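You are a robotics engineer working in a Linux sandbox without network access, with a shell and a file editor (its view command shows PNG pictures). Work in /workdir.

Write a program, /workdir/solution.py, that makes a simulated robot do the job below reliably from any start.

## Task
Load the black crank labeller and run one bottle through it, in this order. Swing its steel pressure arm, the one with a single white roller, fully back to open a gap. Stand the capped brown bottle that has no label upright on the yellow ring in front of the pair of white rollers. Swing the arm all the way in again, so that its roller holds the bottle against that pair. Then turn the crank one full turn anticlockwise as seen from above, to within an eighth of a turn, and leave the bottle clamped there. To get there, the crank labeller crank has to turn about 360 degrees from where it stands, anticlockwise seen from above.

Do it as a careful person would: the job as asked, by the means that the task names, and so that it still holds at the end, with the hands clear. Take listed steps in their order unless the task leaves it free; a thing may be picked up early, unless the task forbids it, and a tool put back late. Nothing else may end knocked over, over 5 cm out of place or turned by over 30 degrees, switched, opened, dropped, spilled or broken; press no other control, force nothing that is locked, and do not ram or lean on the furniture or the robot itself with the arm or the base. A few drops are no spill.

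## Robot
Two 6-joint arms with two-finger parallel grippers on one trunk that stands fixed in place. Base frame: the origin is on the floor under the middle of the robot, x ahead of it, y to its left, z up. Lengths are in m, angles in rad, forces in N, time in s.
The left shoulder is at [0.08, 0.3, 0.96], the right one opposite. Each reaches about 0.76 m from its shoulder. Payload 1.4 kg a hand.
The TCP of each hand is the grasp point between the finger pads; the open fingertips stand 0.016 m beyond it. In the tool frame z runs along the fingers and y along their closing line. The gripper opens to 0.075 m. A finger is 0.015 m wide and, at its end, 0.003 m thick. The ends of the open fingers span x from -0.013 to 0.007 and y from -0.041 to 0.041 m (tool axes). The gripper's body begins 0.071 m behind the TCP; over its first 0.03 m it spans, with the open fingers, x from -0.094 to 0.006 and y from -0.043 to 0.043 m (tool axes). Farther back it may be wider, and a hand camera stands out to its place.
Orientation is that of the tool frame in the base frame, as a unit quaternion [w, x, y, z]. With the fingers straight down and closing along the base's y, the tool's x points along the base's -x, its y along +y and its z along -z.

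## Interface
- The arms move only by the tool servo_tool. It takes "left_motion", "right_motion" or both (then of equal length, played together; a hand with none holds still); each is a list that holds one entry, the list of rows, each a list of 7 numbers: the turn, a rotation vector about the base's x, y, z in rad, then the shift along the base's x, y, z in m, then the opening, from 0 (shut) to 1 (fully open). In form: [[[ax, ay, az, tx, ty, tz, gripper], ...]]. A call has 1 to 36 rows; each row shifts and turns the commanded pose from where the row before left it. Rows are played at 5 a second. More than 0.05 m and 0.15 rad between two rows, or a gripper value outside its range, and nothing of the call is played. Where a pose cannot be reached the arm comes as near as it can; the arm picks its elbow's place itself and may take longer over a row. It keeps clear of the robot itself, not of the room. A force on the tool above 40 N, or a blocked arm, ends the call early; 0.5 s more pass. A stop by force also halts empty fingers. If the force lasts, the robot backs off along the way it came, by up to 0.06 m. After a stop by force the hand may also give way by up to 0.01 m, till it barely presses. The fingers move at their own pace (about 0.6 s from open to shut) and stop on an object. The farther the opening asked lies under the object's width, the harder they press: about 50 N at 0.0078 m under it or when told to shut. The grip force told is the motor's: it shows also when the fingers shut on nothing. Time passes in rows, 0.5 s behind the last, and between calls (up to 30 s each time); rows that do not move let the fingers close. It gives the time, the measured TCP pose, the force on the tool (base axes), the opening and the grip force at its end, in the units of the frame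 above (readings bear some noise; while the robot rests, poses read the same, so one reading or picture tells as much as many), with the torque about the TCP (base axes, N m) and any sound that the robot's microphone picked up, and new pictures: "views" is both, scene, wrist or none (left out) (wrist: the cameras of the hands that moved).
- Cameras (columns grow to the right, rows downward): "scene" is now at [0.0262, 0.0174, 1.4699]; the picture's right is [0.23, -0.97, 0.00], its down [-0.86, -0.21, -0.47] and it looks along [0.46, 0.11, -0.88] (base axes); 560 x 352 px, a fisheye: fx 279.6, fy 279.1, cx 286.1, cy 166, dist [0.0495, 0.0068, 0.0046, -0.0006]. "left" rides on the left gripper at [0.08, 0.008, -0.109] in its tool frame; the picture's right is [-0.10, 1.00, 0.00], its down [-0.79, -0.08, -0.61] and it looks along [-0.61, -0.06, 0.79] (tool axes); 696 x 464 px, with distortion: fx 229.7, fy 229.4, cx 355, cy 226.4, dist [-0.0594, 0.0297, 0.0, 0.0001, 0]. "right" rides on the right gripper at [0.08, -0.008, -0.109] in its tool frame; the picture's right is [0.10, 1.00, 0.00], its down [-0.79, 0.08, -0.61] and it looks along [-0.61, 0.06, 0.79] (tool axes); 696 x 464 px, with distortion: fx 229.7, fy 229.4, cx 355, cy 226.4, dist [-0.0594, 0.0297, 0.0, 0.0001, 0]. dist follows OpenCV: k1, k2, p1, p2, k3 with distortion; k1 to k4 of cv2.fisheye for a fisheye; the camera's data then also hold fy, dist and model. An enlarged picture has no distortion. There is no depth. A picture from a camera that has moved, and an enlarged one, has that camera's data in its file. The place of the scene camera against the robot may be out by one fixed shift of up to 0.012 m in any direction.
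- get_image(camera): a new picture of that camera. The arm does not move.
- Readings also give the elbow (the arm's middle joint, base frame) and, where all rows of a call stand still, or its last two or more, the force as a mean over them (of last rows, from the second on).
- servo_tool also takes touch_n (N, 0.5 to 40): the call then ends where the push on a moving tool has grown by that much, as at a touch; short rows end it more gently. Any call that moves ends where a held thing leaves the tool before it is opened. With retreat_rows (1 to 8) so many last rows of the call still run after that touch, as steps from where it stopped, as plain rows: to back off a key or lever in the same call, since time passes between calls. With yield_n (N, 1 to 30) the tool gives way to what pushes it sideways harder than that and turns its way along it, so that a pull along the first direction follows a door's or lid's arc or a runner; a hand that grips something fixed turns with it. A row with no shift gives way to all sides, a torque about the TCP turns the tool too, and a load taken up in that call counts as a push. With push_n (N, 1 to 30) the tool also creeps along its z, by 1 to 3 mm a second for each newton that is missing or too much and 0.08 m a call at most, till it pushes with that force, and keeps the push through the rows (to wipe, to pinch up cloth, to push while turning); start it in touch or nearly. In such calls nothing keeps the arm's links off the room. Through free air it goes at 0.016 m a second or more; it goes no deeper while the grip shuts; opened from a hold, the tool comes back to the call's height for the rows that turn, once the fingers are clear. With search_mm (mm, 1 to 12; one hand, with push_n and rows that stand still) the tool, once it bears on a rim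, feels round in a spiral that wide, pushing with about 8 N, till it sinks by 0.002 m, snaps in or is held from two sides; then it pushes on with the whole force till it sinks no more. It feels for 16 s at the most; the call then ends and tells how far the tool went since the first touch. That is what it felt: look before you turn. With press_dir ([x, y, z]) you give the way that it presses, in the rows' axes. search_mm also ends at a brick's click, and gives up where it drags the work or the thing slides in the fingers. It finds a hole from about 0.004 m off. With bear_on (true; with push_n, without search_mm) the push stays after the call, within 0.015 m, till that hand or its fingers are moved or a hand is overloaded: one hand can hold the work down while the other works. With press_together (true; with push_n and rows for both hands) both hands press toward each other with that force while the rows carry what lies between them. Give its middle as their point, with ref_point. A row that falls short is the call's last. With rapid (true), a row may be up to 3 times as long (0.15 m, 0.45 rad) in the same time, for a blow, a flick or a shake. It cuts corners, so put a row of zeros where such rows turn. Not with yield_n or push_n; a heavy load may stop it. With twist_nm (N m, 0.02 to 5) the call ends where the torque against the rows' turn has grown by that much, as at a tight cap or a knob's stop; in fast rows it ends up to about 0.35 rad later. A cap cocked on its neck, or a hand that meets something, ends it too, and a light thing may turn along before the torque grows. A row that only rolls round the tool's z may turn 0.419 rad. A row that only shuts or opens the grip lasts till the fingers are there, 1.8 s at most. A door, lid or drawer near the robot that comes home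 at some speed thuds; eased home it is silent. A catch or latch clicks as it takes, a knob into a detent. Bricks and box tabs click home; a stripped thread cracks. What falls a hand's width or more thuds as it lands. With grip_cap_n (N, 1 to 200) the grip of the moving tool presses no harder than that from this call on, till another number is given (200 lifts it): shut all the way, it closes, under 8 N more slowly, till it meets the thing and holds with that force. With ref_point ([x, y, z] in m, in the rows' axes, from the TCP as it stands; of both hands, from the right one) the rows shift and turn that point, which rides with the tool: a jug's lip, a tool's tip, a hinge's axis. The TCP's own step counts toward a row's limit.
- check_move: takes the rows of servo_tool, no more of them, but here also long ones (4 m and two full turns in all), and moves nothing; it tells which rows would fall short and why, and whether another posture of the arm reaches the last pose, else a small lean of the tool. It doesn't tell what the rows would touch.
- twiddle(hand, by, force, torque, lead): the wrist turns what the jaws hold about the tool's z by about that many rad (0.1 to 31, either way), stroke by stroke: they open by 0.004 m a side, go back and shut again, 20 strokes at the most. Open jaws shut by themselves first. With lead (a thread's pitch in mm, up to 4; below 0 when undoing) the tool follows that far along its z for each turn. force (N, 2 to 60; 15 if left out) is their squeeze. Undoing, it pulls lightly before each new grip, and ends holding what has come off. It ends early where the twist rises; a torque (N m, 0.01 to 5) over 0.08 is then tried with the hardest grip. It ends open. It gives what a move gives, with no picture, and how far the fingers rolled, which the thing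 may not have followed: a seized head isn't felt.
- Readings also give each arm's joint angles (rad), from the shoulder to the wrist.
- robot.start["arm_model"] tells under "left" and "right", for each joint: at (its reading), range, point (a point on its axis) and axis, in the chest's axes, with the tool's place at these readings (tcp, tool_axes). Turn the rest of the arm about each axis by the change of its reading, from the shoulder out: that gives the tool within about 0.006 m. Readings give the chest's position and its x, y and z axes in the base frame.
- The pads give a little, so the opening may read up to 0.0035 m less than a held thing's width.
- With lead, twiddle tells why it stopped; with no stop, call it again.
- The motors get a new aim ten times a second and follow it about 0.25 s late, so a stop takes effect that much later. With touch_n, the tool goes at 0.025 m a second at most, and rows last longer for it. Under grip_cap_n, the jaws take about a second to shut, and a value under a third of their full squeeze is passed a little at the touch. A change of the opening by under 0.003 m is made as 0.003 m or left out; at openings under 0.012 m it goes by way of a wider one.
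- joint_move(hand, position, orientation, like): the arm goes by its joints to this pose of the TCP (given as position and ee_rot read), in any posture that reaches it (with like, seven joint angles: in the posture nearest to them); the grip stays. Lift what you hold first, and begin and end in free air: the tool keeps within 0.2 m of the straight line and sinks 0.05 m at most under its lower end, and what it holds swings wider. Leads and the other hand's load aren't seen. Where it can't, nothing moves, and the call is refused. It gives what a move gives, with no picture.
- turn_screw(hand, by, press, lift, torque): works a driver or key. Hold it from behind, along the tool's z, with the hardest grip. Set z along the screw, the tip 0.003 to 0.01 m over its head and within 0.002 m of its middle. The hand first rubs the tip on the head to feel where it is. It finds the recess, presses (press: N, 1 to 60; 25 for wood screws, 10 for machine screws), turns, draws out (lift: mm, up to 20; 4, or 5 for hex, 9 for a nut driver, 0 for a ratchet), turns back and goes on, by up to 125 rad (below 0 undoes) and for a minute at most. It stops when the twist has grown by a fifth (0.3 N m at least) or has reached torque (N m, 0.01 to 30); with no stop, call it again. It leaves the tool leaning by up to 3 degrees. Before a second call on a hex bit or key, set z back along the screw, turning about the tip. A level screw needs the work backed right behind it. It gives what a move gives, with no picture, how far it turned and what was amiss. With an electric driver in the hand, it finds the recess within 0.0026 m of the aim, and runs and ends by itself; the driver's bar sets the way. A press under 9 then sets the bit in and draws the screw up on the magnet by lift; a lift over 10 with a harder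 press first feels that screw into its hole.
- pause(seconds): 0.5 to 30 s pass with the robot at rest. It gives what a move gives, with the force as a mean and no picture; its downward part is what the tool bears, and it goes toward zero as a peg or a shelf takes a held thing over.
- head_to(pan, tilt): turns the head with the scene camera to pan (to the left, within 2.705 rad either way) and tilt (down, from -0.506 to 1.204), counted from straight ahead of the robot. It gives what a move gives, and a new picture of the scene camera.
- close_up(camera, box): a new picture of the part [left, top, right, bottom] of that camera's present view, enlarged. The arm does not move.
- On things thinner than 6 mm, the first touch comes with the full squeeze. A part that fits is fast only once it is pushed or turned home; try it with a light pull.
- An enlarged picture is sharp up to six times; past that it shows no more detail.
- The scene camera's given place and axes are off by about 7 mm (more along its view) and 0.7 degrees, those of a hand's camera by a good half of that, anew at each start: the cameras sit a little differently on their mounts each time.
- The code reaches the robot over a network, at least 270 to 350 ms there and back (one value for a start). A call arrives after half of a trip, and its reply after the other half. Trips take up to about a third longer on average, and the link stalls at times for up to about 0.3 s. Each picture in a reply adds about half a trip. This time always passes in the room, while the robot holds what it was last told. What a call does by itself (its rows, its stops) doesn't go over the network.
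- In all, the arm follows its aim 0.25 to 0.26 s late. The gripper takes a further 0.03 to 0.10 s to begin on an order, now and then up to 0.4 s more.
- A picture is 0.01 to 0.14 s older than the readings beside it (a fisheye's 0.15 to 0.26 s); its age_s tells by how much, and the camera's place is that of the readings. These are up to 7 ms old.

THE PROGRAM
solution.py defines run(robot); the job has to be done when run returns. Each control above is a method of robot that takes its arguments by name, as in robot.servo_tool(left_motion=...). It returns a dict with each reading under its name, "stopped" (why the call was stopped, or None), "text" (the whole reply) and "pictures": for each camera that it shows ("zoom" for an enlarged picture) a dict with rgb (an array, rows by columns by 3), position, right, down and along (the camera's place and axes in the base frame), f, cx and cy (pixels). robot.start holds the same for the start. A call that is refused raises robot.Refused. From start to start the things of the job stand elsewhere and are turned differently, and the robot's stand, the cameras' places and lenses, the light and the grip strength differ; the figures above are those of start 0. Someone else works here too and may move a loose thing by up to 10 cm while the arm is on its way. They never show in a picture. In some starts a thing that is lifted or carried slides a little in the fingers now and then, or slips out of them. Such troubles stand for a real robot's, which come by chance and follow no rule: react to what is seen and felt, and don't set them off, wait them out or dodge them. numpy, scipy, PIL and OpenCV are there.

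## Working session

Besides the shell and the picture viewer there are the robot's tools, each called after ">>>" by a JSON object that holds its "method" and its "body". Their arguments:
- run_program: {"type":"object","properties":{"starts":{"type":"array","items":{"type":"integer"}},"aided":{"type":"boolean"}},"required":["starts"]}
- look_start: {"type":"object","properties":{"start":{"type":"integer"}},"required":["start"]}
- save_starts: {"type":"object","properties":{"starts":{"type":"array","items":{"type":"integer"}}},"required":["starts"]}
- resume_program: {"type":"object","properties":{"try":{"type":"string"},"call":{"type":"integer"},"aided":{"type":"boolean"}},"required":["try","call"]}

Start 0 reads:
time_s: 0.0
left_position: [0.3051, 0.2987, 1.0331]
left_ee_rot: [0.0, 0.003, 1.0, -0.004]
left_contact_force: [0.1, -0.7, 0.8]
left_moment: [-0.01, 0.04, 0.0]
left_width: 0.075
left_finger_force: 0.1
left_joint angles: [0.002, 0.084, 0.0, 1.525, 1.531, 1.564, -0.003]
left_elbow: [0.1019, 0.3, 1.223]
right_position: [0.238, -0.461, 1.0344]
right_ee_rot: [0.004, 0.003, 1.0, 0.001]
right_contact_force: [-0.5, -0.6, 0.0]
right_moment: [0.04, -0.01, 0.01]
right_width: 0.075
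right_finger_force: 0.1
right_joint angles: [-0.632, 0.024, 0.0, 1.585, 1.531, 1.566, -0.627]
right_elbow: [0.081, -0.315, 1.2239]
chest position: [-0.0, 0.0001, 0.9601]
chest axes: [[1.0, 0.0, 0.0], [0.0, 1.0, 0.0], [0.0, 0.0, 1.0]]
head pan, tilt: [0.237, 1.077]
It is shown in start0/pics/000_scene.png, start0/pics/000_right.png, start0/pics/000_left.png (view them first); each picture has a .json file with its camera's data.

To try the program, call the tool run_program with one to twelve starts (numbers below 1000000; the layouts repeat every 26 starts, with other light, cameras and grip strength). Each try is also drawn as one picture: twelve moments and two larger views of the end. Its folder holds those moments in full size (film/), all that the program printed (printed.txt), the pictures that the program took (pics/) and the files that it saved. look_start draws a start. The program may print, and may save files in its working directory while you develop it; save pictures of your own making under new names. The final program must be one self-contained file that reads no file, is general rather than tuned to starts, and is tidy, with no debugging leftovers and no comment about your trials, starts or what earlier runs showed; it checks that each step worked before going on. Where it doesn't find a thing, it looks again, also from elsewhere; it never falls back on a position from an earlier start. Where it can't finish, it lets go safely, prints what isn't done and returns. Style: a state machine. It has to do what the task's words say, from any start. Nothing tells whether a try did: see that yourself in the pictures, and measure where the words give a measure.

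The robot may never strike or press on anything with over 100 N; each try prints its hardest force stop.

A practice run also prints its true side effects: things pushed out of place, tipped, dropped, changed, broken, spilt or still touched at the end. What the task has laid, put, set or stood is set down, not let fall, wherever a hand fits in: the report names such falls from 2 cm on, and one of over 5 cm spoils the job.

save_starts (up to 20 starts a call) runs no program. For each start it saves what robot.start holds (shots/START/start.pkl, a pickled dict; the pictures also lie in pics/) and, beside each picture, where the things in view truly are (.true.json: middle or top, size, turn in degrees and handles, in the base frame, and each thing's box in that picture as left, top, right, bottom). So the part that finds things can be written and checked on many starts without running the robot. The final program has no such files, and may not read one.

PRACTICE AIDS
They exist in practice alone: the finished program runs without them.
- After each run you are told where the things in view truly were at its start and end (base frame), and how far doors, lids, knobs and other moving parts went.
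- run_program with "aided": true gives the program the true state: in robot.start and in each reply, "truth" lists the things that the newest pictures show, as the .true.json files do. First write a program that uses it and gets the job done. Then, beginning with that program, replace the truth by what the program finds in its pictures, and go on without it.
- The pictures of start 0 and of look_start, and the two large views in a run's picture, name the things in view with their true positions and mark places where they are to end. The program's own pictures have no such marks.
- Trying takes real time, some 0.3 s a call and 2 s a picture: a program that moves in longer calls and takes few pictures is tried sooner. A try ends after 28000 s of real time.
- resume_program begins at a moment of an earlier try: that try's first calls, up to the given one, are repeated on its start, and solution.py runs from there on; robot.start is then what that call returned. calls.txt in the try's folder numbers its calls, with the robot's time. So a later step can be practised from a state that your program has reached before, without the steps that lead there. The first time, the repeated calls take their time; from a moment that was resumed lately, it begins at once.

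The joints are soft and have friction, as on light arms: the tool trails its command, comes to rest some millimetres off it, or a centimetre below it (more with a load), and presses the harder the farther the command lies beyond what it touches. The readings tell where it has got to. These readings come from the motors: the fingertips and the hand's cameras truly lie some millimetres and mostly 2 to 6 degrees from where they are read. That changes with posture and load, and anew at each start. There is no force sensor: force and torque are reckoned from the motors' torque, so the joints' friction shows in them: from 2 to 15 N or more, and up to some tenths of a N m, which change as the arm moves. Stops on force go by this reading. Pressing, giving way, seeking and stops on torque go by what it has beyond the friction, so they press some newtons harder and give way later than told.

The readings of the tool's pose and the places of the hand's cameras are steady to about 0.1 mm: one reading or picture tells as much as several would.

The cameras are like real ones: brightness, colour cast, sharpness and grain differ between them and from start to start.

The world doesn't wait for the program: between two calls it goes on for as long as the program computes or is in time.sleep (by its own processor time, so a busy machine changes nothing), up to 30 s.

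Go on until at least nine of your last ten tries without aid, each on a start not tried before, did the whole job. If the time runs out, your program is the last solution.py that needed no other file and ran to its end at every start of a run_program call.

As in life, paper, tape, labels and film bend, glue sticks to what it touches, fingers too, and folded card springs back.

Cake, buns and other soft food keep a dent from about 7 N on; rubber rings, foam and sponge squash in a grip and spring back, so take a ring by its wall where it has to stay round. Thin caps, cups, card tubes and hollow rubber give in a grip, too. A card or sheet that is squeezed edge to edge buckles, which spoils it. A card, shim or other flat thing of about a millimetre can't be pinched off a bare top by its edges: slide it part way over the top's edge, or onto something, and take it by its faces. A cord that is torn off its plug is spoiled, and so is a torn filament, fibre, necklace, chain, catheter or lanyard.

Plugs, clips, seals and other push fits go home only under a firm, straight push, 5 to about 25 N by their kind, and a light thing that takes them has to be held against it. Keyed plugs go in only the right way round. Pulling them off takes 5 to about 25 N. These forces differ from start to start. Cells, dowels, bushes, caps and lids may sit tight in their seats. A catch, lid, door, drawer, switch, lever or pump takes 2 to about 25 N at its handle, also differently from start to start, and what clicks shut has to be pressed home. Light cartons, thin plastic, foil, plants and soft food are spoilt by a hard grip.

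```bash
cd /workdir; ls -laR . | head -50; cat start0/pics/*.json; nproc; python3 -c "import cv2, scipy, numpy; print(cv2.__version__, scipy.__version__, numpy.__version__)"
```

```text
.:
total 16
drwxr-xr-x  4 agent agent 4096 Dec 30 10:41 .
drwxr-xr-x 22 root  root  4096 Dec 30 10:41 ..
drwxr-xr-x  2 agent agent 4096 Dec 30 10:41 pics
drwxr-xr-x  3 agent agent 4096 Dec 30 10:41 start0

./pics:
total 8
drwxr-xr-x 2 agent agent 4096 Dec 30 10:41 .
drwxr-xr-x 4 agent agent 4096 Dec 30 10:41 ..

./start0:
total 12
drwxr-xr-x 3 agent agent 4096 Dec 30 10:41 .
drwxr-xr-x 4 agent agent 4096 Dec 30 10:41 ..
drwxr-xr-x 2 agent agent 4096 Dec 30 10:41 pics

./start0/pics:
total 1088
drwxr-xr-x 2 agent agent   4096 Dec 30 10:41 .
drwxr-xr-x 3 agent agent   4096 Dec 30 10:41 ..
-rw-r--r-- 1 agent agent    270 Jan  1  1970 000_left.json
-rw-r--r-- 1 agent agent 341069 Jan  1  1970 000_left.png
-rw-r--r-- 1 agent agent    269 Jan  1  1970 000_right.json
-rw-r--r-- 1 agent agent 465636 Jan  1  1970 000_right.png
-rw-r--r-- 1 agent agent    274 Jan  1  1970 000_scene.json
-rw-r--r-- 1 agent agent 280691 Jan  1  1970 000_scene.png
{"position": [0.225, 0.3074, 1.142], "right": [0.1033, 0.9946, -0.0086], "down": [0.7863, -0.0764, 0.613], "along": [0.6091, -0.0701, -0.79], "f": 229.7, "cx": 355.0, "cy": 226.4, "fy": 229.4, "dist": [-0.0594, 0.0297, 0.0, 0.0001, 0], "model": "radial", "age_s": 0.024}{"position": [0.1571, -0.4685, 1.1428], "right": [-0.0922, 0.9958, 0.0], "down": [0.783, 0.0725, 0.6177], "along": [0.6151, 0.057, -0.7864], "f": 229.7, "cx": 355.0, "cy": 226.4, "fy": 229.4, "dist": [-0.0594, 0.0297, 0.0, 0.0001, 0], "model": "radial", "age_s": 0.019}{"position": [0.0262, 0.0174, 1.4699], "right": [0.2347, -0.9721, 0.0], "down": [-0.8556, -0.2066, -0.4747], "along": [0.4614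, 0.1114, -0.8801], "f": 279.6, "cx": 286.1, "cy": 166.0, "fy": 279.1, "dist": [0.0495, 0.0068, 0.0046, -0.0006], "model": "fisheye", "age_s": 0.198}2
4.12.0 1.16.1 2.3.5
```

View /workdir/start0/pics/000_scene.png

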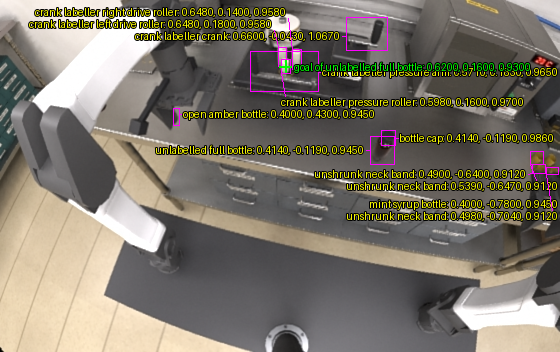

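View /workdir/start0/pics/000_left.png

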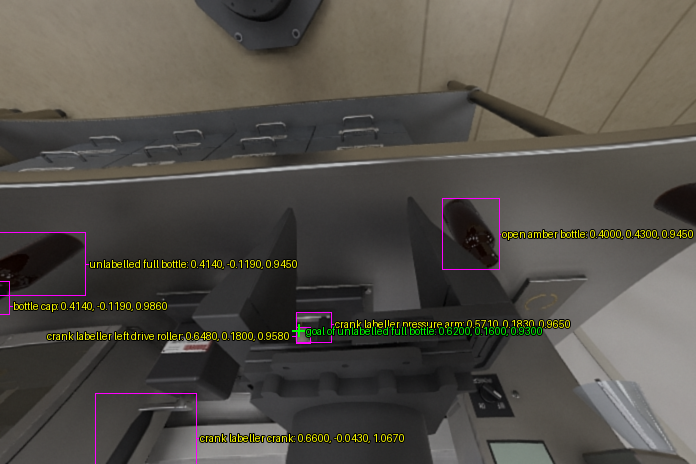

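View /workdir/start0/pics/000_right.png

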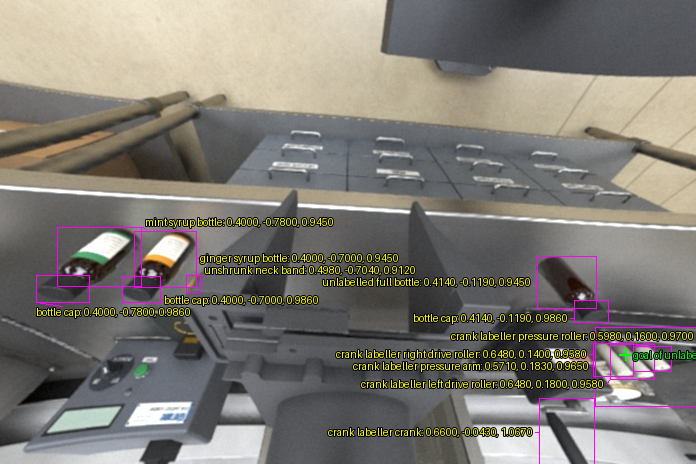

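>>> {"method": "save_starts", "body": {"starts": [0,1,2,3,4,5,6,7,8,9,10,11,12]}}

```text
shots/0: start.pkl, pics/000_scene.true.json, pics/000_right.true.json, pics/000_left.true.json
shots/1: start.pkl, pics/000_scene.true.json, pics/000_right.true.json, pics/000_left.true.json
shots/2: start.pkl, pics/000_scene.true.json, pics/000_right.true.json, pics/000_left.true.json
shots/3: start.pkl, pics/000_scene.true.json, pics/000_right.true.json, pics/000_left.true.json
shots/4: start.pkl, pics/000_scene.true.json, pics/000_right.true.json, pics/000_left.true.json
shots/5: start.pkl, pics/000_scene.true.json, pics/000_right.true.json, pics/000_left.true.json
shots/6: start.pkl, pics/000_scene.true.json, pics/000_right.true.json, pics/000_left.true.json
shots/7: start.pkl, pics/000_scene.true.json, pics/000_right.true.json, pics/000_left.true.json
shots/8: start.pkl, pics/000_scene.true.json, pics/000_right.true.json, pics/000_left.true.json
shots/9: start.pkl, pics/000_scene.true.json, pics/000_right.true.json, pics/000_left.true.json
shots/10: start.pkl, pics/000_scene.true.json, pics/000_right.true.json, pics/000_left.true.json
shots/11: start.pkl, pics/000_scene.true.json, pics/000_right.true.json, pics/000_left.true.json
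shots/12: start.pkl, pics/000_scene.true.json, pics/000_right.true.json, pics/000_left.true.json
```

>>> {"method": "look_start", "body": {"start": 1}}

```text
time_s: 0.0
left_position: [0.3065, 0.3009, 1.0327]
left_ee_rot: [0.002, 0.003, 1.0, 0.004]
left_contact_force: [-0.3, 0.2, 0.3]
left_moment: [0.01, 0.05, -0.03]
left_width: 0.075
left_finger_force: 0.0
left_joint angles: [0.003, 0.084, 0.0, 1.527, 1.525, 1.58, -0.005]
left_elbow: [0.102, 0.3, 1.2231]
right_position: [0.2382, -0.4607, 1.0333]
right_ee_rot: [0.003, 0.002, 1.0, 0.002]
right_contact_force: [-0.5, 0.1, -0.1]
right_moment: [0.01, -0.01, 0.0]
right_width: 0.075
right_finger_force: 0.1
right_joint angles: [-0.632, 0.026, 0.0, 1.585, 1.529, 1.564, -0.627]
right_elbow: [0.0818, -0.3161, 1.2239]
chest position: [0.0001, -0.0002, 0.96]
chest axes: [[1.0, 0.0, 0.0], [0.0, 1.0, 0.0], [0.0, 0.0, 1.0]]
head pan, tilt: [-0.106, 1.066]
pictures: runs/002_start1/pics/000_scene.png, runs/002_start1/pics/000_right.png, runs/002_start1/pics/000_left.png
```

>>> {"method": "save_starts", "body": {"starts": [13,14,15,16,17,18,19,20,21,22,23,24,25]}}

```text
shots/13: start.pkl, pics/000_scene.true.json, pics/000_right.true.json, pics/000_left.true.json
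shots/14: start.pkl, pics/000_scene.true.json, pics/000_right.true.json, pics/000_left.true.json
shots/15: start.pkl, pics/000_scene.true.json, pics/000_right.true.json, pics/000_left.true.json
shots/16: start.pkl, pics/000_scene.true.json, pics/000_right.true.json, pics/000_left.true.json
shots/17: start.pkl, pics/000_scene.true.json, pics/000_right.true.json, pics/000_left.true.json
shots/18: start.pkl, pics/000_scene.true.json, pics/000_right.true.json, pics/000_left.true.json
shots/19: start.pkl, pics/000_scene.true.json, pics/000_right.true.json, pics/000_left.true.json
shots/20: start.pkl, pics/000_scene.true.json, pics/000_right.true.json, pics/000_left.true.json
shots/21: start.pkl, pics/000_scene.true.json, pics/000_right.true.json, pics/000_left.true.json
shots/22: start.pkl, pics/000_scene.true.json, pics/000_right.true.json, pics/000_left.true.json
shots/23: start.pkl, pics/000_scene.true.json, pics/000_right.true.json, pics/000_left.true.json
shots/24: start.pkl, pics/000_scene.true.json, pics/000_right.true.json, pics/000_left.true.json
shots/25: start.pkl, pics/000_scene.true.json, pics/000_right.true.json, pics/000_left.true.json
```

```bash
cd /workdir; ls -R shots/0 runs; cat shots/0/pics/000_scene.true.json; python3 -c "
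import pickle
d=pickle.load(open('shots/0/start.pkl','rb'))
for k,v in d.items():
    if k=='pictures':
        for c,p in v.items(): print(c,{a:(b if a!='rgb' else b.shape) for a,b in p.items()})
    else: print(k,':',v)
"
```

```text
runs:
002_start1

runs/002_start1:
pics

runs/002_start1/pics:
000_left.json
000_left.png
000_right.json
000_right.png
000_scene.json
000_scene.png

shots/0:
pics
start.pkl

shots/0/pics:
000_left.json
000_left.png
000_left.true.json
000_right.json
000_right.png
000_right.true.json
000_scene.json
000_scene.png
000_scene.true.json
{"time_s": 0.0, "things": [{"name": "crank labeller pressure arm", "centre": [0.571, 0.183, 0.965], "handles": [[0.57, 0.235, 0.987]], "moves": "turns", "axis": [0.0, 0.0, -1.0], "pivot": [0.57, 0.075, 0.931], "now": 50.0, "shut_open": [0.0, 50.0], "box": [250, 51, 318, 91]}, {"name": "unlabelled full bottle", "centre": [0.414, -0.119, 0.945], "size": [0.039, 0.039, 0.091], "yaw": 46.0, "tilt": 0, "foot_top_z": [0.9, 0.991], "box": [370, 136, 394, 164]}, {"name": "labeller cradle", "top": [0.62, 0.16, 0.93], "size": [0.044, 0.044], "yaw": -90.0}, {"name": "crank labeller crank", "centre": [0.66, -0.043, 1.067], "handles": [[0.66, -0.06, 1.091]], "moves": "turns", "axis": [0.0, 0.0, 1.0], "pivot": [0.66, -0.005, 1.031], "now": 0.0, "shut_open": [0.0, 360.0], "box": [346, 17, 387, 50]}, {"name": "open amber bottle", "centre": [0.4, 0.43, 0.945], "size": [0.039, 0.039, 0.091], "yaw": 0.0, "tilt": 0, "foot_top_z": [0.9, 0.991], "box": [173, 108, 179, 125]}, {"name": "bottle cap", "centre": [0.4, -0.7, 0.986], "size": [0.028, 0.028, 0.016], "yaw": 0.0, "tilt": 0, "foot_top_z": [0.978, 0.994]}, {"name": "ginger syrup bottle", "centre": [0.4, -0.7, 0.945], "size": [0.039, 0.039, 0.091], "yaw": 0.0, "tilt": 0, "foot_top_z":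 [0.9, 0.991]}, {"name": "crank labeller pressure roller", "centre": [0.598, 0.16, 0.97], "moves": "turns", "axis": [0.0, 0.0, 1.0], "pivot": [0.598, 0.16, 0.931], "now": -0.0, "shut_open": [0.0, 360.0], "box": [281, 59, 290, 73]}, {"name": "unshrunk neck band", "centre": [0.49, -0.64, 0.912], "size": [0.031, 0.031, 0.024], "yaw": 0.0, "tilt": 0, "foot_top_z": [0.9, 0.924], "box": [532, 164, 545, 173]}, {"name": "bottle cap", "centre": [0.4, -0.78, 0.986], "size": [0.028, 0.028, 0.016], "yaw": 0.0, "tilt": 0, "foot_top_z": [0.978, 0.994]}, {"name": "mint syrup bottle", "centre": [0.4, -0.78, 0.945], "size": [0.039, 0.039, 0.091], "yaw": 0.0, "tilt": 0, "foot_top_z": [0.9, 0.991], "box": [579, 201, 593, 210]}, {"name": "crank labeller left drive roller", "centre": [0.648, 0.18, 0.958], "moves": "turns", "axis": [0.0, 0.0, 1.0], "pivot": [0.648, 0.18, 0.95], "now": 0.0, "shut_open": [0.0, 360.0], "box": [278, 47, 286, 66]}, {"name": "unshrunk neck band", "centre": [0.539, -0.647, 0.912], "size": [0.031, 0.031, 0.024], "yaw": 0.0, "tilt": 0, "foot_top_z": [0.9, 0.924], "box": [530, 151, 543, 164]}, {"name": "unshrunk neck band", "centre": [0.498, -0.704, 0.912], "size": [0.031, 0.031, 0.024], "yaw": 0.0, "tilt": 0, "foot_top_z": [0.9, 0.924], "box": [546, 167, 558, 174]}, {"name": "crank labeller right drive roller", "centre": [0.648, 0.14, 0.958], "moves": "turns", "axis": [0.0, 0.0, 1.0], "pivot": [0.648, 0.14, 0.95], "now": 0.0, "shut_open": [0.0, 360.0], "box": [292, 49, 301, 69]}, {"name": "bottle cap", "centre": [0.414, -0.119, 0.986], "size": [0.028, 0.028, 0.016], "yaw": 46.0, "tilt": 0, "foot_top_z": [0.978, 0.994], "box": [381, 130, 395, 145]}]}stopped : None
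text : time_s: 0.0
left_position: [0.3051, 0.2987, 1.0331]
left_ee_rot: [0.0, 0.003, 1.0, -0.004]
left_contact_force: [0.1, -0.7, 0.8]
left_moment: [-0.01, 0.04, 0.0]
left_width: 0.075
left_finger_force: 0.1
left_joint angles: [0.002, 0.084, 0.0, 1.525, 1.531, 1.564, -0.003]
left_elbow: [0.1019, 0.3, 1.223]
right_position: [0.238, -0.461, 1.0344]
right_ee_rot: [0.004, 0.003, 1.0, 0.001]
right_contact_force: [-0.5, -0.6, 0.0]
right_moment: [0.04, -0.01, 0.01]
right_width: 0.075
right_finger_force: 0.1
right_joint angles: [-0.632, 0.024, 0.0, 1.585, 1.531, 1.566, -0.627]
right_elbow: [0.081, -0.315, 1.2239]
chest position: [-0.0, 0.0001, 0.9601]
chest axes: [[1.0, 0.0, 0.0], [0.0, 1.0, 0.0], [0.0, 0.0, 1.0]]
head pan, tilt: [0.237, 1.077]
time_s : 0.0
left_position : [0.3051, 0.2987, 1.0331]
left_ee_rot : [0.0, 0.003, 1.0, -0.004]
left_contact_force : [0.1, -0.7, 0.8]
left_moment : [-0.01, 0.04, 0.0]
left_width : 0.075
left_finger_force : 0.1
left_joint angles : [0.002, 0.084, 0.0, 1.525, 1.531, 1.564, -0.003]
left_elbow : [0.1019, 0.3, 1.223]
right_position : [0.238, -0.461, 1.0344]
right_ee_rot : [0.004, 0.003, 1.0, 0.001]
right_contact_force : [-0.5, -0.6, 0.0]
right_moment : [0.04, -0.01, 0.01]
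right_width : 0.075
right_finger_force : 0.1
right_joint angles : [-0.632, 0.024, 0.0, 1.585, 1.531, 1.566, -0.627]
right_elbow : [0.081, -0.315, 1.2239]
chest position : [-0.0, 0.0001, 0.9601]
chest axes : [[1.0, 0.0, 0.0], [0.0, 1.0, 0.0], [0.0, 0.0, 1.0]]
head pan, tilt : [0.237, 1.077]
scene {'position': array([0.0262, 0.0174, 1.4699]), 'right': array([ 0.2347, -0.9721,  0.    ]), 'down': array([-0.8556, -0.2066, -0.4747]), 'along': array([ 0.4614,  0.1114, -0.8801]), 'f': 279.6, 'cx': 286.1, 'cy': 166.0, 'fy': 279.1, 'dist': array([ 0.0495,  0.0068,  0.0046, -0.0006]), 'model': 'fisheye', 'age_s': 0.198, 'rgb': (352, 560, 3)}
right {'position': array([ 0.1571, -0.4685,  1.1428]), 'right': array([-0.0922,  0.9958,  0.    ]), 'down': array([0.783 , 0.0725, 0.6177]), 'along': array([ 0.6151,  0.057 , -0.7864]), 'f': 229.7, 'cx': 355.0, 'cy': 226.4, 'fy': 229.4, 'dist': array([-0.0594,  0.0297,  0.    ,  0.0001,  0.    ]), 'model': 'radial', 'age_s': 0.019, 'rgb': (464, 696, 3)}
left {'position': array([0.225 , 0.3074, 1.142 ]), 'right': array([ 0.1033,  0.9946, -0.0086]), 'down': array([ 0.7863, -0.0764,  0.613 ]), 'along': array([ 0.6091, -0.0701, -0.79  ]), 'f': 229.7, 'cx': 355.0, 'cy': 226.4, 'fy': 229.4, 'dist': array([-0.0594,  0.0297,  0.    ,  0.0001,  0.    ]), 'model': 'radial', 'age_s': 0.024, 'rgb': (464, 696, 3)}
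arm_model : {'left': {'at': [0.00105, 0.08465, 0.0, 1.52594, 1.53135, 1.56347, -0.00419], 'range': [[-2.58309, 3.01942], [-1.53589, 2.05949], [0.0, 0.0], [0.03491, 3.05433], [-1.53589, 1.53589], [0.03491, 3.10669], [-2.05949, 2.05949]], 'point': [[0.06, 0.3, -0.0409], [0.08, 0.3, 0.0], [0.08, 0.3, 0.0], [0.1023, 0.2999, 0.2631], [0.3495, 0.2997, 0.3133], [0.389, 0.2996, 0.2393], [0.3495, 0.2994, 0.204]], 'axis': [[0.0, 0.0, -1.0], [0.0011, 1.0, 0.0], [0.0, 0.0, 0.0], [0.0011, 1.0, 0.0], [0.0011, 1.0, 0.0], [1.0, -0.0011, -0.0004], [0.0004, 0.0074, 1.0]], 'slides': [False, False, False, False, False, False, False], 'tcp': [0.3054, 0.2987, 0.073], 'tool_axes': [[-1.0, 0.0052, 0.0003], [0.0052, 1.0, -0.0074], [-0.0004, -0.0074, -1.0]]}, 'right': {'at': [-0.63181, 0.02356, 0.0, 1.58389, 1.52978, 1.56539, -0.62692], 'range': [[-2.58309, 3.01942], [-1.53589, 2.05949], [0.0, 0.0], [0.03491, 3.05433], [-1.53589, 1.53589], [0.03491, 3.10669], [-2.05949, 2.05949]], 'point': [[0.06, -0.3, -0.0409], [0.0762, -0.3118, 0.0], [0.0762, -0.3118, 0.0], [0.0812, -0.3155, 0.2639], [0.2805, -0.4614, 0.3149], [0.3126, -0.4849, 0.2411], [0.281, -0.4615, 0.2056]], 'axis': [[0.0, 0.0, 1.0], [0.5906, 0.807, 0.0], [0.0, 0.0, 0.0], [0.5906, 0.807, 0.0], [0.5906, 0.807, 0.0], [-0.807, 0.5906, -0.0043], [0.0066, 0.0018, -1.0]], 'slides': [False, False, False, False, False, False, False], 'tcp': [0.2379, -0.461, 0.0743], 'tool_axes': [[-1.0, 0.0048, -0.0066], [0.0048, 1.0, 0.0018], [0.0066, 0.0018, -1.0]]}}
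```

```bash
cd /workdir; cat > summ.py <<'E'
import json,glob,pickle
for s in range(26):
    T={}
    seen=set()
    for c in ['scene','left','right']:
        for t in json.load(open(f'shots/{s}/pics/000_{c}.true.json'))['things']:
            k=(t['name'],tuple(t.get('centre',t.get('top'))))
            if k in seen: continue
            seen.add(k); T.setdefault(t['name'],[]).append(t)
    d=pickle.load(open(f'shots/{s}/start.pkl','rb'))
    print('==',s,'L',d['left_position'],'R',d['right_position'],'head',d['head pan, tilt'])
    g=lambda n:T.get(n,[{}])[0]
    a=g('crank labeller pressure arm');c=g('crank labeller crank')
    print('  cradle',g('labeller cradle').get('top'),g('labeller cradle').get('yaw'),'arm piv',a.get('pivot'),'h',a.get('handles'),a.get('axis'),a.get('now'),a.get('shut_open'))
    print('  crank piv',c.get('pivot'),'h',c.get('handles'),c.get('now'),'bottle',g('unlabelled full bottle').get('centre'),g('unlabelled full bottle').get('size'))
    print('  others',[(n,t['centre'][:2]) for n in T for t in T[n] if 'labeller' not in n and 'unlabelled' not in n and 'cap' not in n and 'band' not in n])
E
python3 summ.py
```

```text
== 0 L [0.3051, 0.2987, 1.0331] R [0.238, -0.461, 1.0344] head [0.237, 1.077]
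  cradle [0.62, 0.16, 0.93] -90.0 arm piv [0.57, 0.075, 0.931] h [[0.57, 0.235, 0.987]] [0.0, 0.0, -1.0] 50.0 [0.0, 50.0]
  crank piv [0.66, -0.005, 1.031] h [[0.66, -0.06, 1.091]] 0.0 bottle [0.414, -0.119, 0.945] [0.039, 0.039, 0.091]
  others [('open amber bottle', [0.4, 0.43]), ('ginger syrup bottle', [0.4, -0.7]), ('mint syrup bottle', [0.4, -0.78])]
== 1 L [0.3065, 0.3009, 1.0327] R [0.2382, -0.4607, 1.0333] head [-0.106, 1.066]
  cradle [0.62, 0.16, 0.93] -90.0 arm piv [0.57, 0.075, 0.931] h [[0.57, 0.235, 0.987]] [0.0, 0.0, -1.0] 50.0 [0.0, 50.0]
  crank piv [0.66, -0.005, 1.031] h [[0.66, -0.06, 1.091]] 0.0 bottle [0.42, -0.121, 0.945] [0.039, 0.039, 0.091]
  others [('open amber bottle', [0.4, 0.418]), ('ginger syrup bottle', [0.4, -0.7]), ('mint syrup bottle', [0.4, -0.78])]
== 2 L [0.3056, 0.298, 1.0329] R [0.2382, -0.4619, 1.0343] head [0.155, 0.506]
  cradle [0.62, 0.16, 0.93] -90.0 arm piv [0.57, 0.075, 0.931] h [[0.57, 0.235, 0.987]] [0.0, 0.0, -1.0] 50.0 [0.0, 50.0]
  crank piv [0.66, -0.005, 1.031] h [[0.66, -0.06, 1.091]] 0.0 bottle [0.4, -0.124, 0.945] [0.039, 0.039, 0.091]
  others [('open amber bottle', [0.384, 0.43]), ('ginger syrup bottle', [0.4, -0.7]), ('mint syrup bottle', [0.4, -0.78])]
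== 3 L [0.3036, 0.3018, 1.0328] R [0.244, -0.4678, 1.0346] head [-0.243, 1.108]
  cradle [0.62, 0.16, 0.93] -90.0 arm piv [0.57, 0.075, 0.931] h [[0.57, 0.235, 0.987]] [0.0, 0.0, -1.0] 50.0 [0.0, 50.0]
  crank piv [0.66, -0.005, 1.031] h [[0.66, -0.06, 1.091]] 0.0 bottle [0.381, -0.12, 0.945] [0.039, 0.039, 0.091]
  others [('open amber bottle', [0.381, 0.43]), ('ginger syrup bottle', [0.4, -0.7]), ('mint syrup bottle', [0.4, -0.78])]
== 4 L [0.3055, 0.2997, 1.0333] R [0.237, -0.4629, 1.0342] head [-0.412, 0.559]
  cradle [0.62, 0.11, 0.93] -90.0 arm piv [0.57, 0.025, 0.931] h [[0.57, 0.185, 0.987]] [0.0, 0.0, -1.0] 50.0 [0.0, 50.0]
  crank piv [0.66, -0.055, 1.031] h [[0.66, -0.11, 1.091]] 0.0 bottle [0.385, -0.187, 0.945] [0.039, 0.039, 0.091]
  others [('open amber bottle', [0.388, 0.38]), ('open amber bottle', [0.388, 0.65]), ('ginger syrup bottle', [0.4, -0.75])]
== 5 L [0.3087, 0.3023, 1.033] R [0.2369, -0.4637, 1.0346] head [0.195, 0.826]
  cradle [0.62, 0.16, 0.93] -90.0 arm piv [0.57, 0.075, 0.931] h [[0.57, 0.235, 0.987]] [0.0, 0.0, -1.0] 50.0 [0.0, 50.0]
  crank piv [0.66, -0.005, 1.031] h [[0.66, -0.06, 1.091]] 0.0 bottle [0.4, -0.118, 0.945] [0.039, 0.039, 0.091]
  others [('open amber bottle', [0.418, 0.43]), ('ginger syrup bottle', [0.4, -0.7]), ('mint syrup bottle', [0.4, -0.78])]
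== 6 L [0.3051, 0.2979, 1.0333] R [0.2394, -0.4613, 1.0345] head [-0.08, 0.946]
  cradle [0.62, 0.16, 0.93] -90.0 arm piv [0.57, 0.075, 0.931] h [[0.57, 0.235, 0.987]] [0.0, 0.0, -1.0] 50.0 [0.0, 50.0]
  crank piv [0.66, -0.005, 1.031] h [[0.66, -0.06, 1.091]] 0.0 bottle [0.402, -0.108, 0.945] [0.039, 0.039, 0.091]
  others [('open amber bottle', [0.419, 0.43]), ('ginger syrup bottle', [0.4, -0.7]), ('mint syrup bottle', [0.4, -0.78])]
== 7 L [0.3061, 0.3006, 1.033] R [0.2368, -0.4626, 1.0343] head [-0.19, 0.529]
  cradle [0.62, 0.16, 0.93] -90.0 arm piv [0.57, 0.075, 0.931] h [[0.57, 0.235, 0.987]] [0.0, 0.0, -1.0] 50.0 [0.0, 50.0]
  crank piv [0.66, -0.005, 1.031] h [[0.66, -0.06, 1.091]] 0.0 bottle [0.414, -0.133, 0.945] [0.039, 0.039, 0.091]
  others [('open amber bottle', [0.413, 0.43]), ('ginger syrup bottle', [0.4, -0.7]), ('mint syrup bottle', [0.4, -0.78])]
== 8 L [0.3056, 0.3005, 1.0332] R [0.2381, -0.4609, 1.0343] head [-0.01, 0.986]
  cradle [0.62, 0.16, 0.93] -90.0 arm piv [0.57, 0.075, 0.931] h [[0.57, 0.235, 0.987]] [0.0, 0.0, -1.0] 50.0 [0.0, 50.0]
  crank piv [0.66, -0.005, 1.031] h [[0.66, -0.06, 1.091]] 0.0 bottle [0.408, -0.139, 0.945] [0.039, 0.039, 0.091]
  others [('open amber bottle', [0.39, 0.43]), ('ginger syrup bottle', [0.4, -0.7]), ('mint syrup bottle', [0.4, -0.78])]
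== 9 L [0.3066, 0.3, 1.0332] R [0.2379, -0.4612, 1.0345] head [0.449, 1.038]
  cradle [0.62, 0.16, 0.93] -90.0 arm piv [0.57, 0.075, 0.931] h [[0.57, 0.235, 0.987]] [0.0, 0.0, -1.0] 50.0 [0.0, 50.0]
  crank piv [0.66, -0.005, 1.031] h [[0.66, -0.06, 1.091]] 0.0 bottle [0.395, -0.137, 0.945] [0.039, 0.039, 0.091]
  others [('open amber bottle', [0.4, 0.449]), ('ginger syrup bottle', [0.4, -0.7]), ('mint syrup bottle', [0.4, -0.78])]
== 10 L [0.3145, 0.2996, 1.0335] R [0.2371, -0.4617, 1.0343] head [0.375, 1.175]
  cradle [0.62, 0.16, 0.93] -90.0 arm piv [0.57, 0.075, 0.931] h [[0.57, 0.235, 0.987]] [0.0, 0.0, -1.0] 50.0 [0.0, 50.0]
  crank piv [0.66, -0.005, 1.031] h [[0.66, -0.06, 1.091]] 0.0 bottle [0.414, -0.109, 0.945] [0.039, 0.039, 0.091]
  others [('open amber bottle', [0.4, 0.43]), ('ginger syrup bottle', [0.4, -0.7]), ('mint syrup bottle', [0.4, -0.78])]
== 11 L [0.3055, 0.2994, 1.0333] R [0.2381, -0.4619, 1.0343] head [0.293, 1.065]
  cradle [0.62, 0.16, 0.93] -90.0 arm piv [0.57, 0.075, 0.931] h [[0.57, 0.235, 0.987]] [0.0, 0.0, -1.0] 50.0 [0.0, 50.0]
  crank piv [0.66, -0.005, 1.031] h [[0.66, -0.06, 1.091]] 0.0 bottle [0.391, -0.126, 0.945] [0.039, 0.039, 0.091]
  others [('open amber bottle', [0.4, 0.43]), ('ginger syrup bottle', [0.4, -0.7]), ('mint syrup bottle', [0.4, -0.78])]
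== 12 L [0.3065, 0.3026, 1.0329] R [0.2363, -0.463, 1.0348] head [0.377, 0.702]
  cradle [0.62, 0.16, 0.93] -90.0 arm piv [0.57, 0.075, 0.931] h [[0.57, 0.235, 0.987]] [0.0, 0.0, -1.0] 50.0 [0.0, 50.0]
  crank piv [0.66, -0.005, 1.031] h [[0.66, -0.06, 1.091]] 0.0 bottle [0.409, -0.127, 0.945] [0.039, 0.039, 0.091]
  others [('open amber bottle', [0.4, 0.43]), ('ginger syrup bottle', [0.4, -0.7]), ('mint syrup bottle', [0.4, -0.78])]
== 13 L [0.3032, 0.3013, 1.033] R [0.2366, -0.4582, 1.0339] head [-0.337, 1.127]
  cradle [0.62, 0.16, 0.93] -90.0 arm piv [0.57, 0.075, 0.931] h [[0.57, 0.235, 0.987]] [0.0, 0.0, -1.0] 50.0 [0.0, 50.0]
  crank piv [0.66, -0.005, 1.031] h [[0.66, -0.06, 1.091]] 0.0 bottle [0.414, -0.133, 0.945] [0.039, 0.039, 0.091]
  others [('open amber bottle', [0.4, 0.449]), ('ginger syrup bottle', [0.4, -0.7]), ('mint syrup bottle', [0.4, -0.78])]
== 14 L [0.3028, 0.2998, 1.032] R [0.2377, -0.4628, 1.0348] head [0.105, 0.696]
  cradle [0.62, 0.16, 0.93] -90.0 arm piv [0.57, 0.075, 0.931] h [[0.57, 0.235, 0.987]] [0.0, 0.0, -1.0] 50.0 [0.0, 50.0]
  crank piv [0.66, -0.005, 1.031] h [[0.66, -0.06, 1.091]] 0.0 bottle [0.415, -0.104, 0.945] [0.039, 0.039, 0.091]
  others [('open amber bottle', [0.4, 0.43]), ('ginger syrup bottle', [0.4, -0.7]), ('mint syrup bottle', [0.4, -0.78])]
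== 15 L [0.3061, 0.3009, 1.0334] R [0.2368, -0.4627, 1.0345] head [-0.124, 1.124]
  cradle [0.62, 0.16, 0.93] -90.0 arm piv [0.57, 0.075, 0.931] h [[0.57, 0.235, 0.987]] [0.0, 0.0, -1.0] 50.0 [0.0, 50.0]
  crank piv [0.66, -0.005, 1.031] h [[0.66, -0.06, 1.091]] 0.0 bottle [0.395, -0.114, 0.945] [0.039, 0.039, 0.091]
  others [('open amber bottle', [0.39, 0.43]), ('ginger syrup bottle', [0.4, -0.7]), ('mint syrup bottle', [0.4, -0.78])]
== 16 L [0.306, 0.3, 1.0331] R [0.2381, -0.4612, 1.0345] head [0.094, 0.911]
  cradle [0.62, 0.16, 0.93] -90.0 arm piv [0.57, 0.075, 0.931] h [[0.57, 0.235, 0.987]] [0.0, 0.0, -1.0] 50.0 [0.0, 50.0]
  crank piv [0.66, -0.005, 1.031] h [[0.66, -0.06, 1.091]] 0.0 bottle [0.392, -0.136, 0.945] [0.039, 0.039, 0.091]
  others [('open amber bottle', [0.381, 0.43]), ('ginger syrup bottle', [0.4, -0.7]), ('mint syrup bottle', [0.4, -0.78])]
== 17 L [0.3065, 0.2996, 1.033] R [0.2376, -0.4615, 1.0339] head [0.421, 0.777]
  cradle [0.62, 0.16, 0.93] -90.0 arm piv [0.57, 0.075, 0.931] h [[0.57, 0.235, 0.987]] [0.0, 0.0, -1.0] 50.0 [0.0, 50.0]
  crank piv [0.66, -0.005, 1.031] h [[0.66, -0.06, 1.091]] 0.0 bottle [0.388, -0.104, 0.945] [0.039, 0.039, 0.091]
  others [('open amber bottle', [0.388, 0.43]), ('ginger syrup bottle', [0.4, -0.7]), ('mint syrup bottle', [0.4, -0.78])]
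== 18 L [0.3052, 0.3001, 1.0332] R [0.2402, -0.4638, 1.0347] head [-0.297, 0.452]
  cradle [0.62, 0.11, 0.93] -90.0 arm piv [0.57, 0.025, 0.931] h [[0.57, 0.185, 0.987]] [0.0, 0.0, -1.0] 50.0 [0.0, 50.0]
  crank piv [0.66, -0.055, 1.031] h [[0.66, -0.11, 1.091]] 0.0 bottle [0.416, -0.186, 0.945] [0.039, 0.039, 0.091]
  others [('open amber bottle', [0.42, 0.38]), ('open amber bottle', [0.42, 0.65]), ('ginger syrup bottle', [0.4, -0.75])]
== 19 L [0.3053, 0.3015, 1.0333] R [0.2383, -0.4608, 1.0343] head [0.272, 0.536]
  cradle [0.62, 0.16, 0.93] -90.0 arm piv [0.57, 0.075, 0.931] h [[0.57, 0.235, 0.987]] [0.0, 0.0, -1.0] 50.0 [0.0, 50.0]
  crank piv [0.66, -0.005, 1.031] h [[0.66, -0.06, 1.091]] 0.0 bottle [0.413, -0.139, 0.945] [0.039, 0.039, 0.091]
  others [('open amber bottle', [0.4, 0.412]), ('ginger syrup bottle', [0.4, -0.7]), ('mint syrup bottle', [0.4, -0.78])]
== 20 L [0.3061, 0.2993, 1.0334] R [0.2476, -0.4714, 1.0341] head [-0.056, 0.466]
  cradle [0.62, 0.11, 0.93] -90.0 arm piv [0.57, 0.025, 0.931] h [[0.57, 0.185, 0.987]] [0.0, 0.0, -1.0] 50.0 [0.0, 50.0]
  crank piv [0.66, -0.055, 1.031] h [[0.66, -0.11, 1.091]] 0.0 bottle [0.391, -0.157, 0.945] [0.039, 0.039, 0.091]
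  others [('open amber bottle', [0.387, 0.38]), ('open amber bottle', [0.387, 0.65]), ('ginger syrup bottle', [0.4, -0.75])]
== 21 L [0.3051, 0.2995, 1.0331] R [0.238, -0.4615, 1.0348] head [0.361, 0.763]
  cradle [0.62, 0.16, 0.93] -90.0 arm piv [0.57, 0.075, 0.931] h [[0.57, 0.235, 0.987]] [0.0, 0.0, -1.0] 50.0 [0.0, 50.0]
  crank piv [0.66, -0.005, 1.031] h [[0.66, -0.06, 1.091]] 0.0 bottle [0.401, -0.124, 0.945] [0.039, 0.039, 0.091]
  others [('open amber bottle', [0.382, 0.43]), ('ginger syrup bottle', [0.4, -0.7]), ('mint syrup bottle', [0.4, -0.78])]
== 22 L [0.3058, 0.2998, 1.0331] R [0.2381, -0.461, 1.0346] head [-0.171, 0.634]
  cradle [0.62, 0.16, 0.93] -90.0 arm piv [0.57, 0.075, 0.931] h [[0.57, 0.235, 0.987]] [0.0, 0.0, -1.0] 50.0 [0.0, 50.0]
  crank piv [0.66, -0.005, 1.031] h [[0.66, -0.06, 1.091]] 0.0 bottle [0.388, -0.12, 0.945] [0.039, 0.039, 0.091]
  others [('open amber bottle', [0.388, 0.43]), ('ginger syrup bottle', [0.4, -0.7]), ('mint syrup bottle', [0.4, -0.78])]
== 23 L [0.3048, 0.3001, 1.0334] R [0.238, -0.461, 1.0343] head [-0.267, 0.946]
  cradle [0.62, 0.16, 0.93] -90.0 arm piv [0.57, 0.075, 0.931] h [[0.57, 0.235, 0.987]] [0.0, 0.0, -1.0] 50.0 [0.0, 50.0]
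  crank piv [0.66, -0.005, 1.031] h [[0.66, -0.06, 1.091]] 0.0 bottle [0.399, -0.11, 0.945] [0.039, 0.039, 0.091]
  others [('open amber bottle', [0.4, 0.449]), ('ginger syrup bottle', [0.4, -0.7]), ('mint syrup bottle', [0.4, -0.78])]
== 24 L [0.3051, 0.3017, 1.0333] R [0.2367, -0.4628, 1.0347] head [-0.236, 0.983]
  cradle [0.62, 0.16, 0.93] -90.0 arm piv [0.57, 0.075, 0.931] h [[0.57, 0.235, 0.987]] [0.0, 0.0, -1.0] 50.0 [0.0, 50.0]
  crank piv [0.66, -0.005, 1.031] h [[0.66, -0.06, 1.091]] 0.0 bottle [0.389, -0.129, 0.945] [0.039, 0.039, 0.091]
  others [('open amber bottle', [0.4, 0.446]), ('ginger syrup bottle', [0.4, -0.7]), ('mint syrup bottle', [0.4, -0.78])]
== 25 L [0.3052, 0.3019, 1.0332] R [0.2371, -0.4629, 1.0345] head [-0.354, 0.93]
  cradle [0.62, 0.11, 0.93] -90.0 arm piv [0.57, 0.025, 0.931] h [[0.57, 0.185, 0.987]] [0.0, 0.0, -1.0] 50.0 [0.0, 50.0]
  crank piv [0.66, -0.055, 1.031] h [[0.66, -0.11, 1.091]] 0.0 bottle [0.396, -0.183, 0.945] [0.039, 0.039, 0.091]
  others [('open amber bottle', [0.4, 0.38]), ('open amber bottle', [0.4, 0.65]), ('ginger syrup bottle', [0.4, -0.75]), ('mint syrup bottle', [0.4, -0.83])]
```

```bash
cd /workdir; cat > mont.py <<'E'
import pickle,sys,numpy as np
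from PIL import Image,ImageDraw
def mont(ims,cols,out,scale=1):
    w=max(i.size[0] for i in ims);h=max(i.size[1] for i in ims)
    rows=(len(ims)+cols-1)//cols
    M=Image.new('RGB',(w*cols,h*rows))
    for k,i in enumerate(ims): M.paste(i,((k%cols)*w,(k//cols)*h))
    if scale!=1: M=M.resize((int(M.size[0]*scale),int(M.size[1]*scale)),Image.LANCZOS)
    M.save(out)
if __name__=='__main__':
    for n,rg in enumerate([range(0,9),range(9,18),range(18,26)]):
        ims=[]
        for s in rg:
            d=pickle.load(open(f'shots/{s}/start.pkl','rb'))
            im=Image.fromarray(d['pictures']['scene']['rgb']); ImageDraw.Draw(im).text((5,340),str(s),fill=(255,0,0))
            ims.append(im)
        mont(ims,3,f'pics/m{n}.png')
E
python3 mont.py
```

```text
(no output)
```

View /workdir/pics/m0.png

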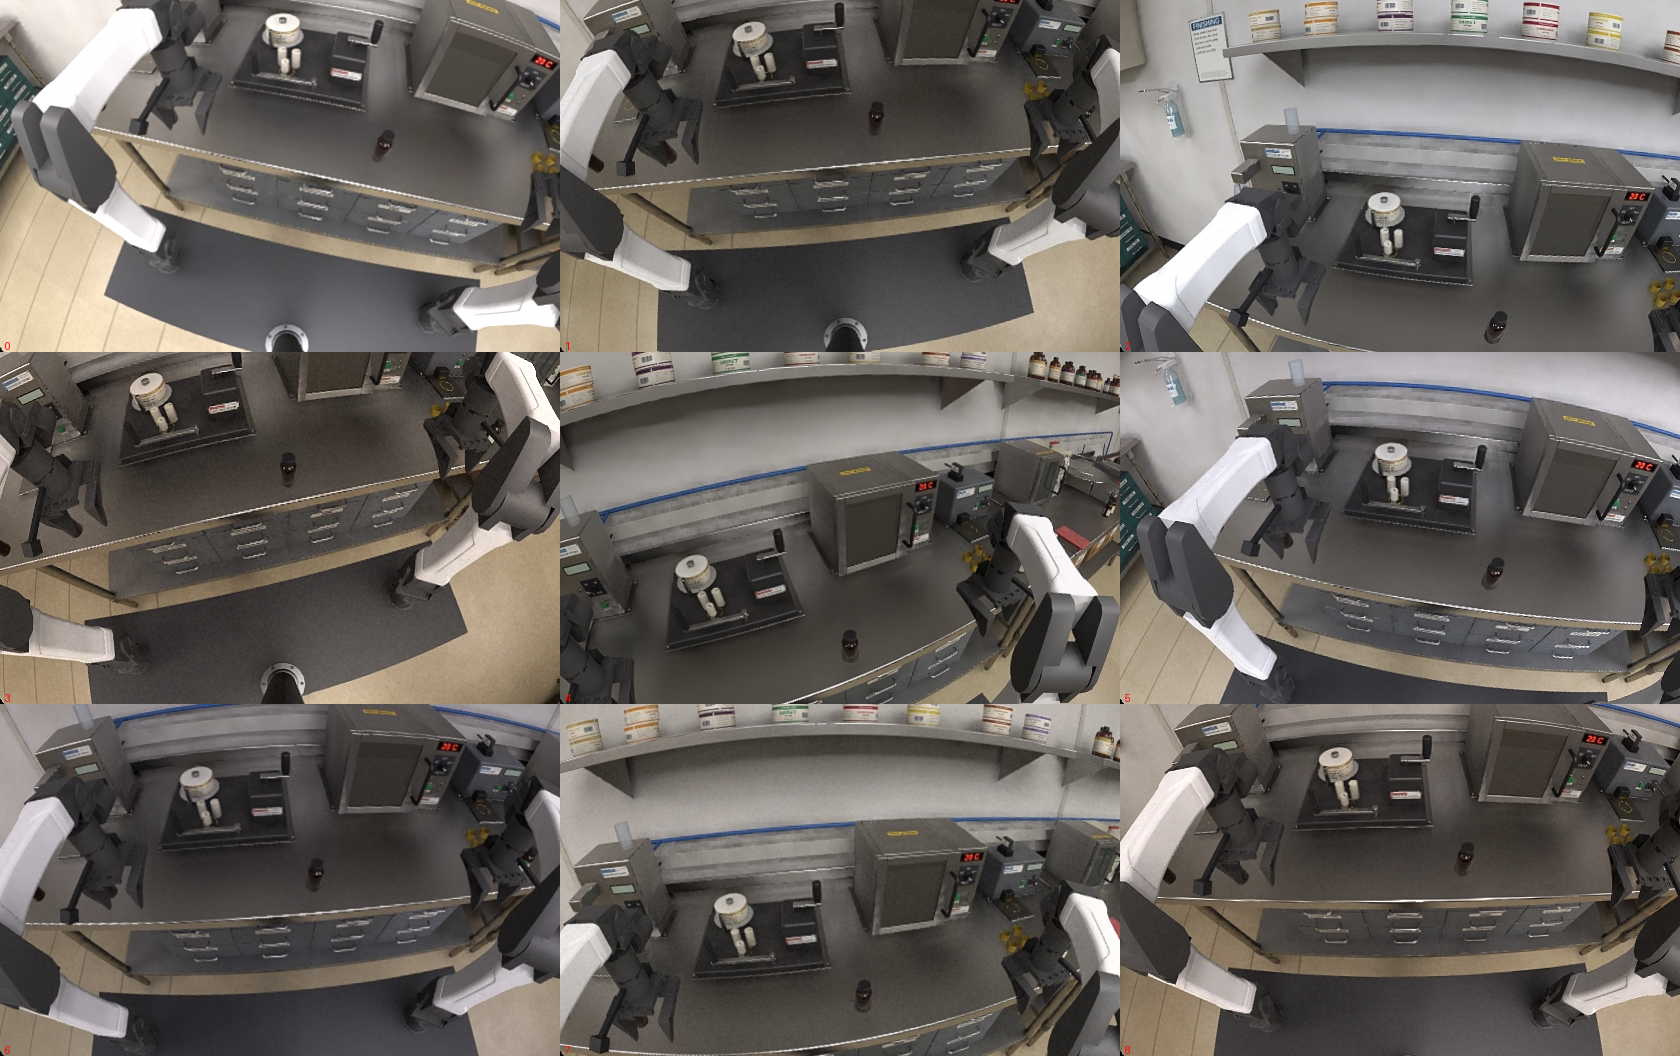

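```bash
cd /workdir; cat > solution.py <<'E'
import numpy as np, pickle
def run(robot):
    r=robot.head_to(pan=0.15,tilt=0.75)
    print(r['text'])
    print({k:v for k,v in r['pictures']['scene'].items() if k!='rgb'})
    for box in ([180,90,380,220],[220,120,313,180],[300,110,393,170],[230,150,323,210],[360,220,453,280]):
        r=robot.close_up(camera='scene',box=box)
        print(r['text'])
        print({k:(v if k!='rgb' else v.shape) for k,v in r['pictures']['zoom'].items()})
E
```

```text
(no output)
```

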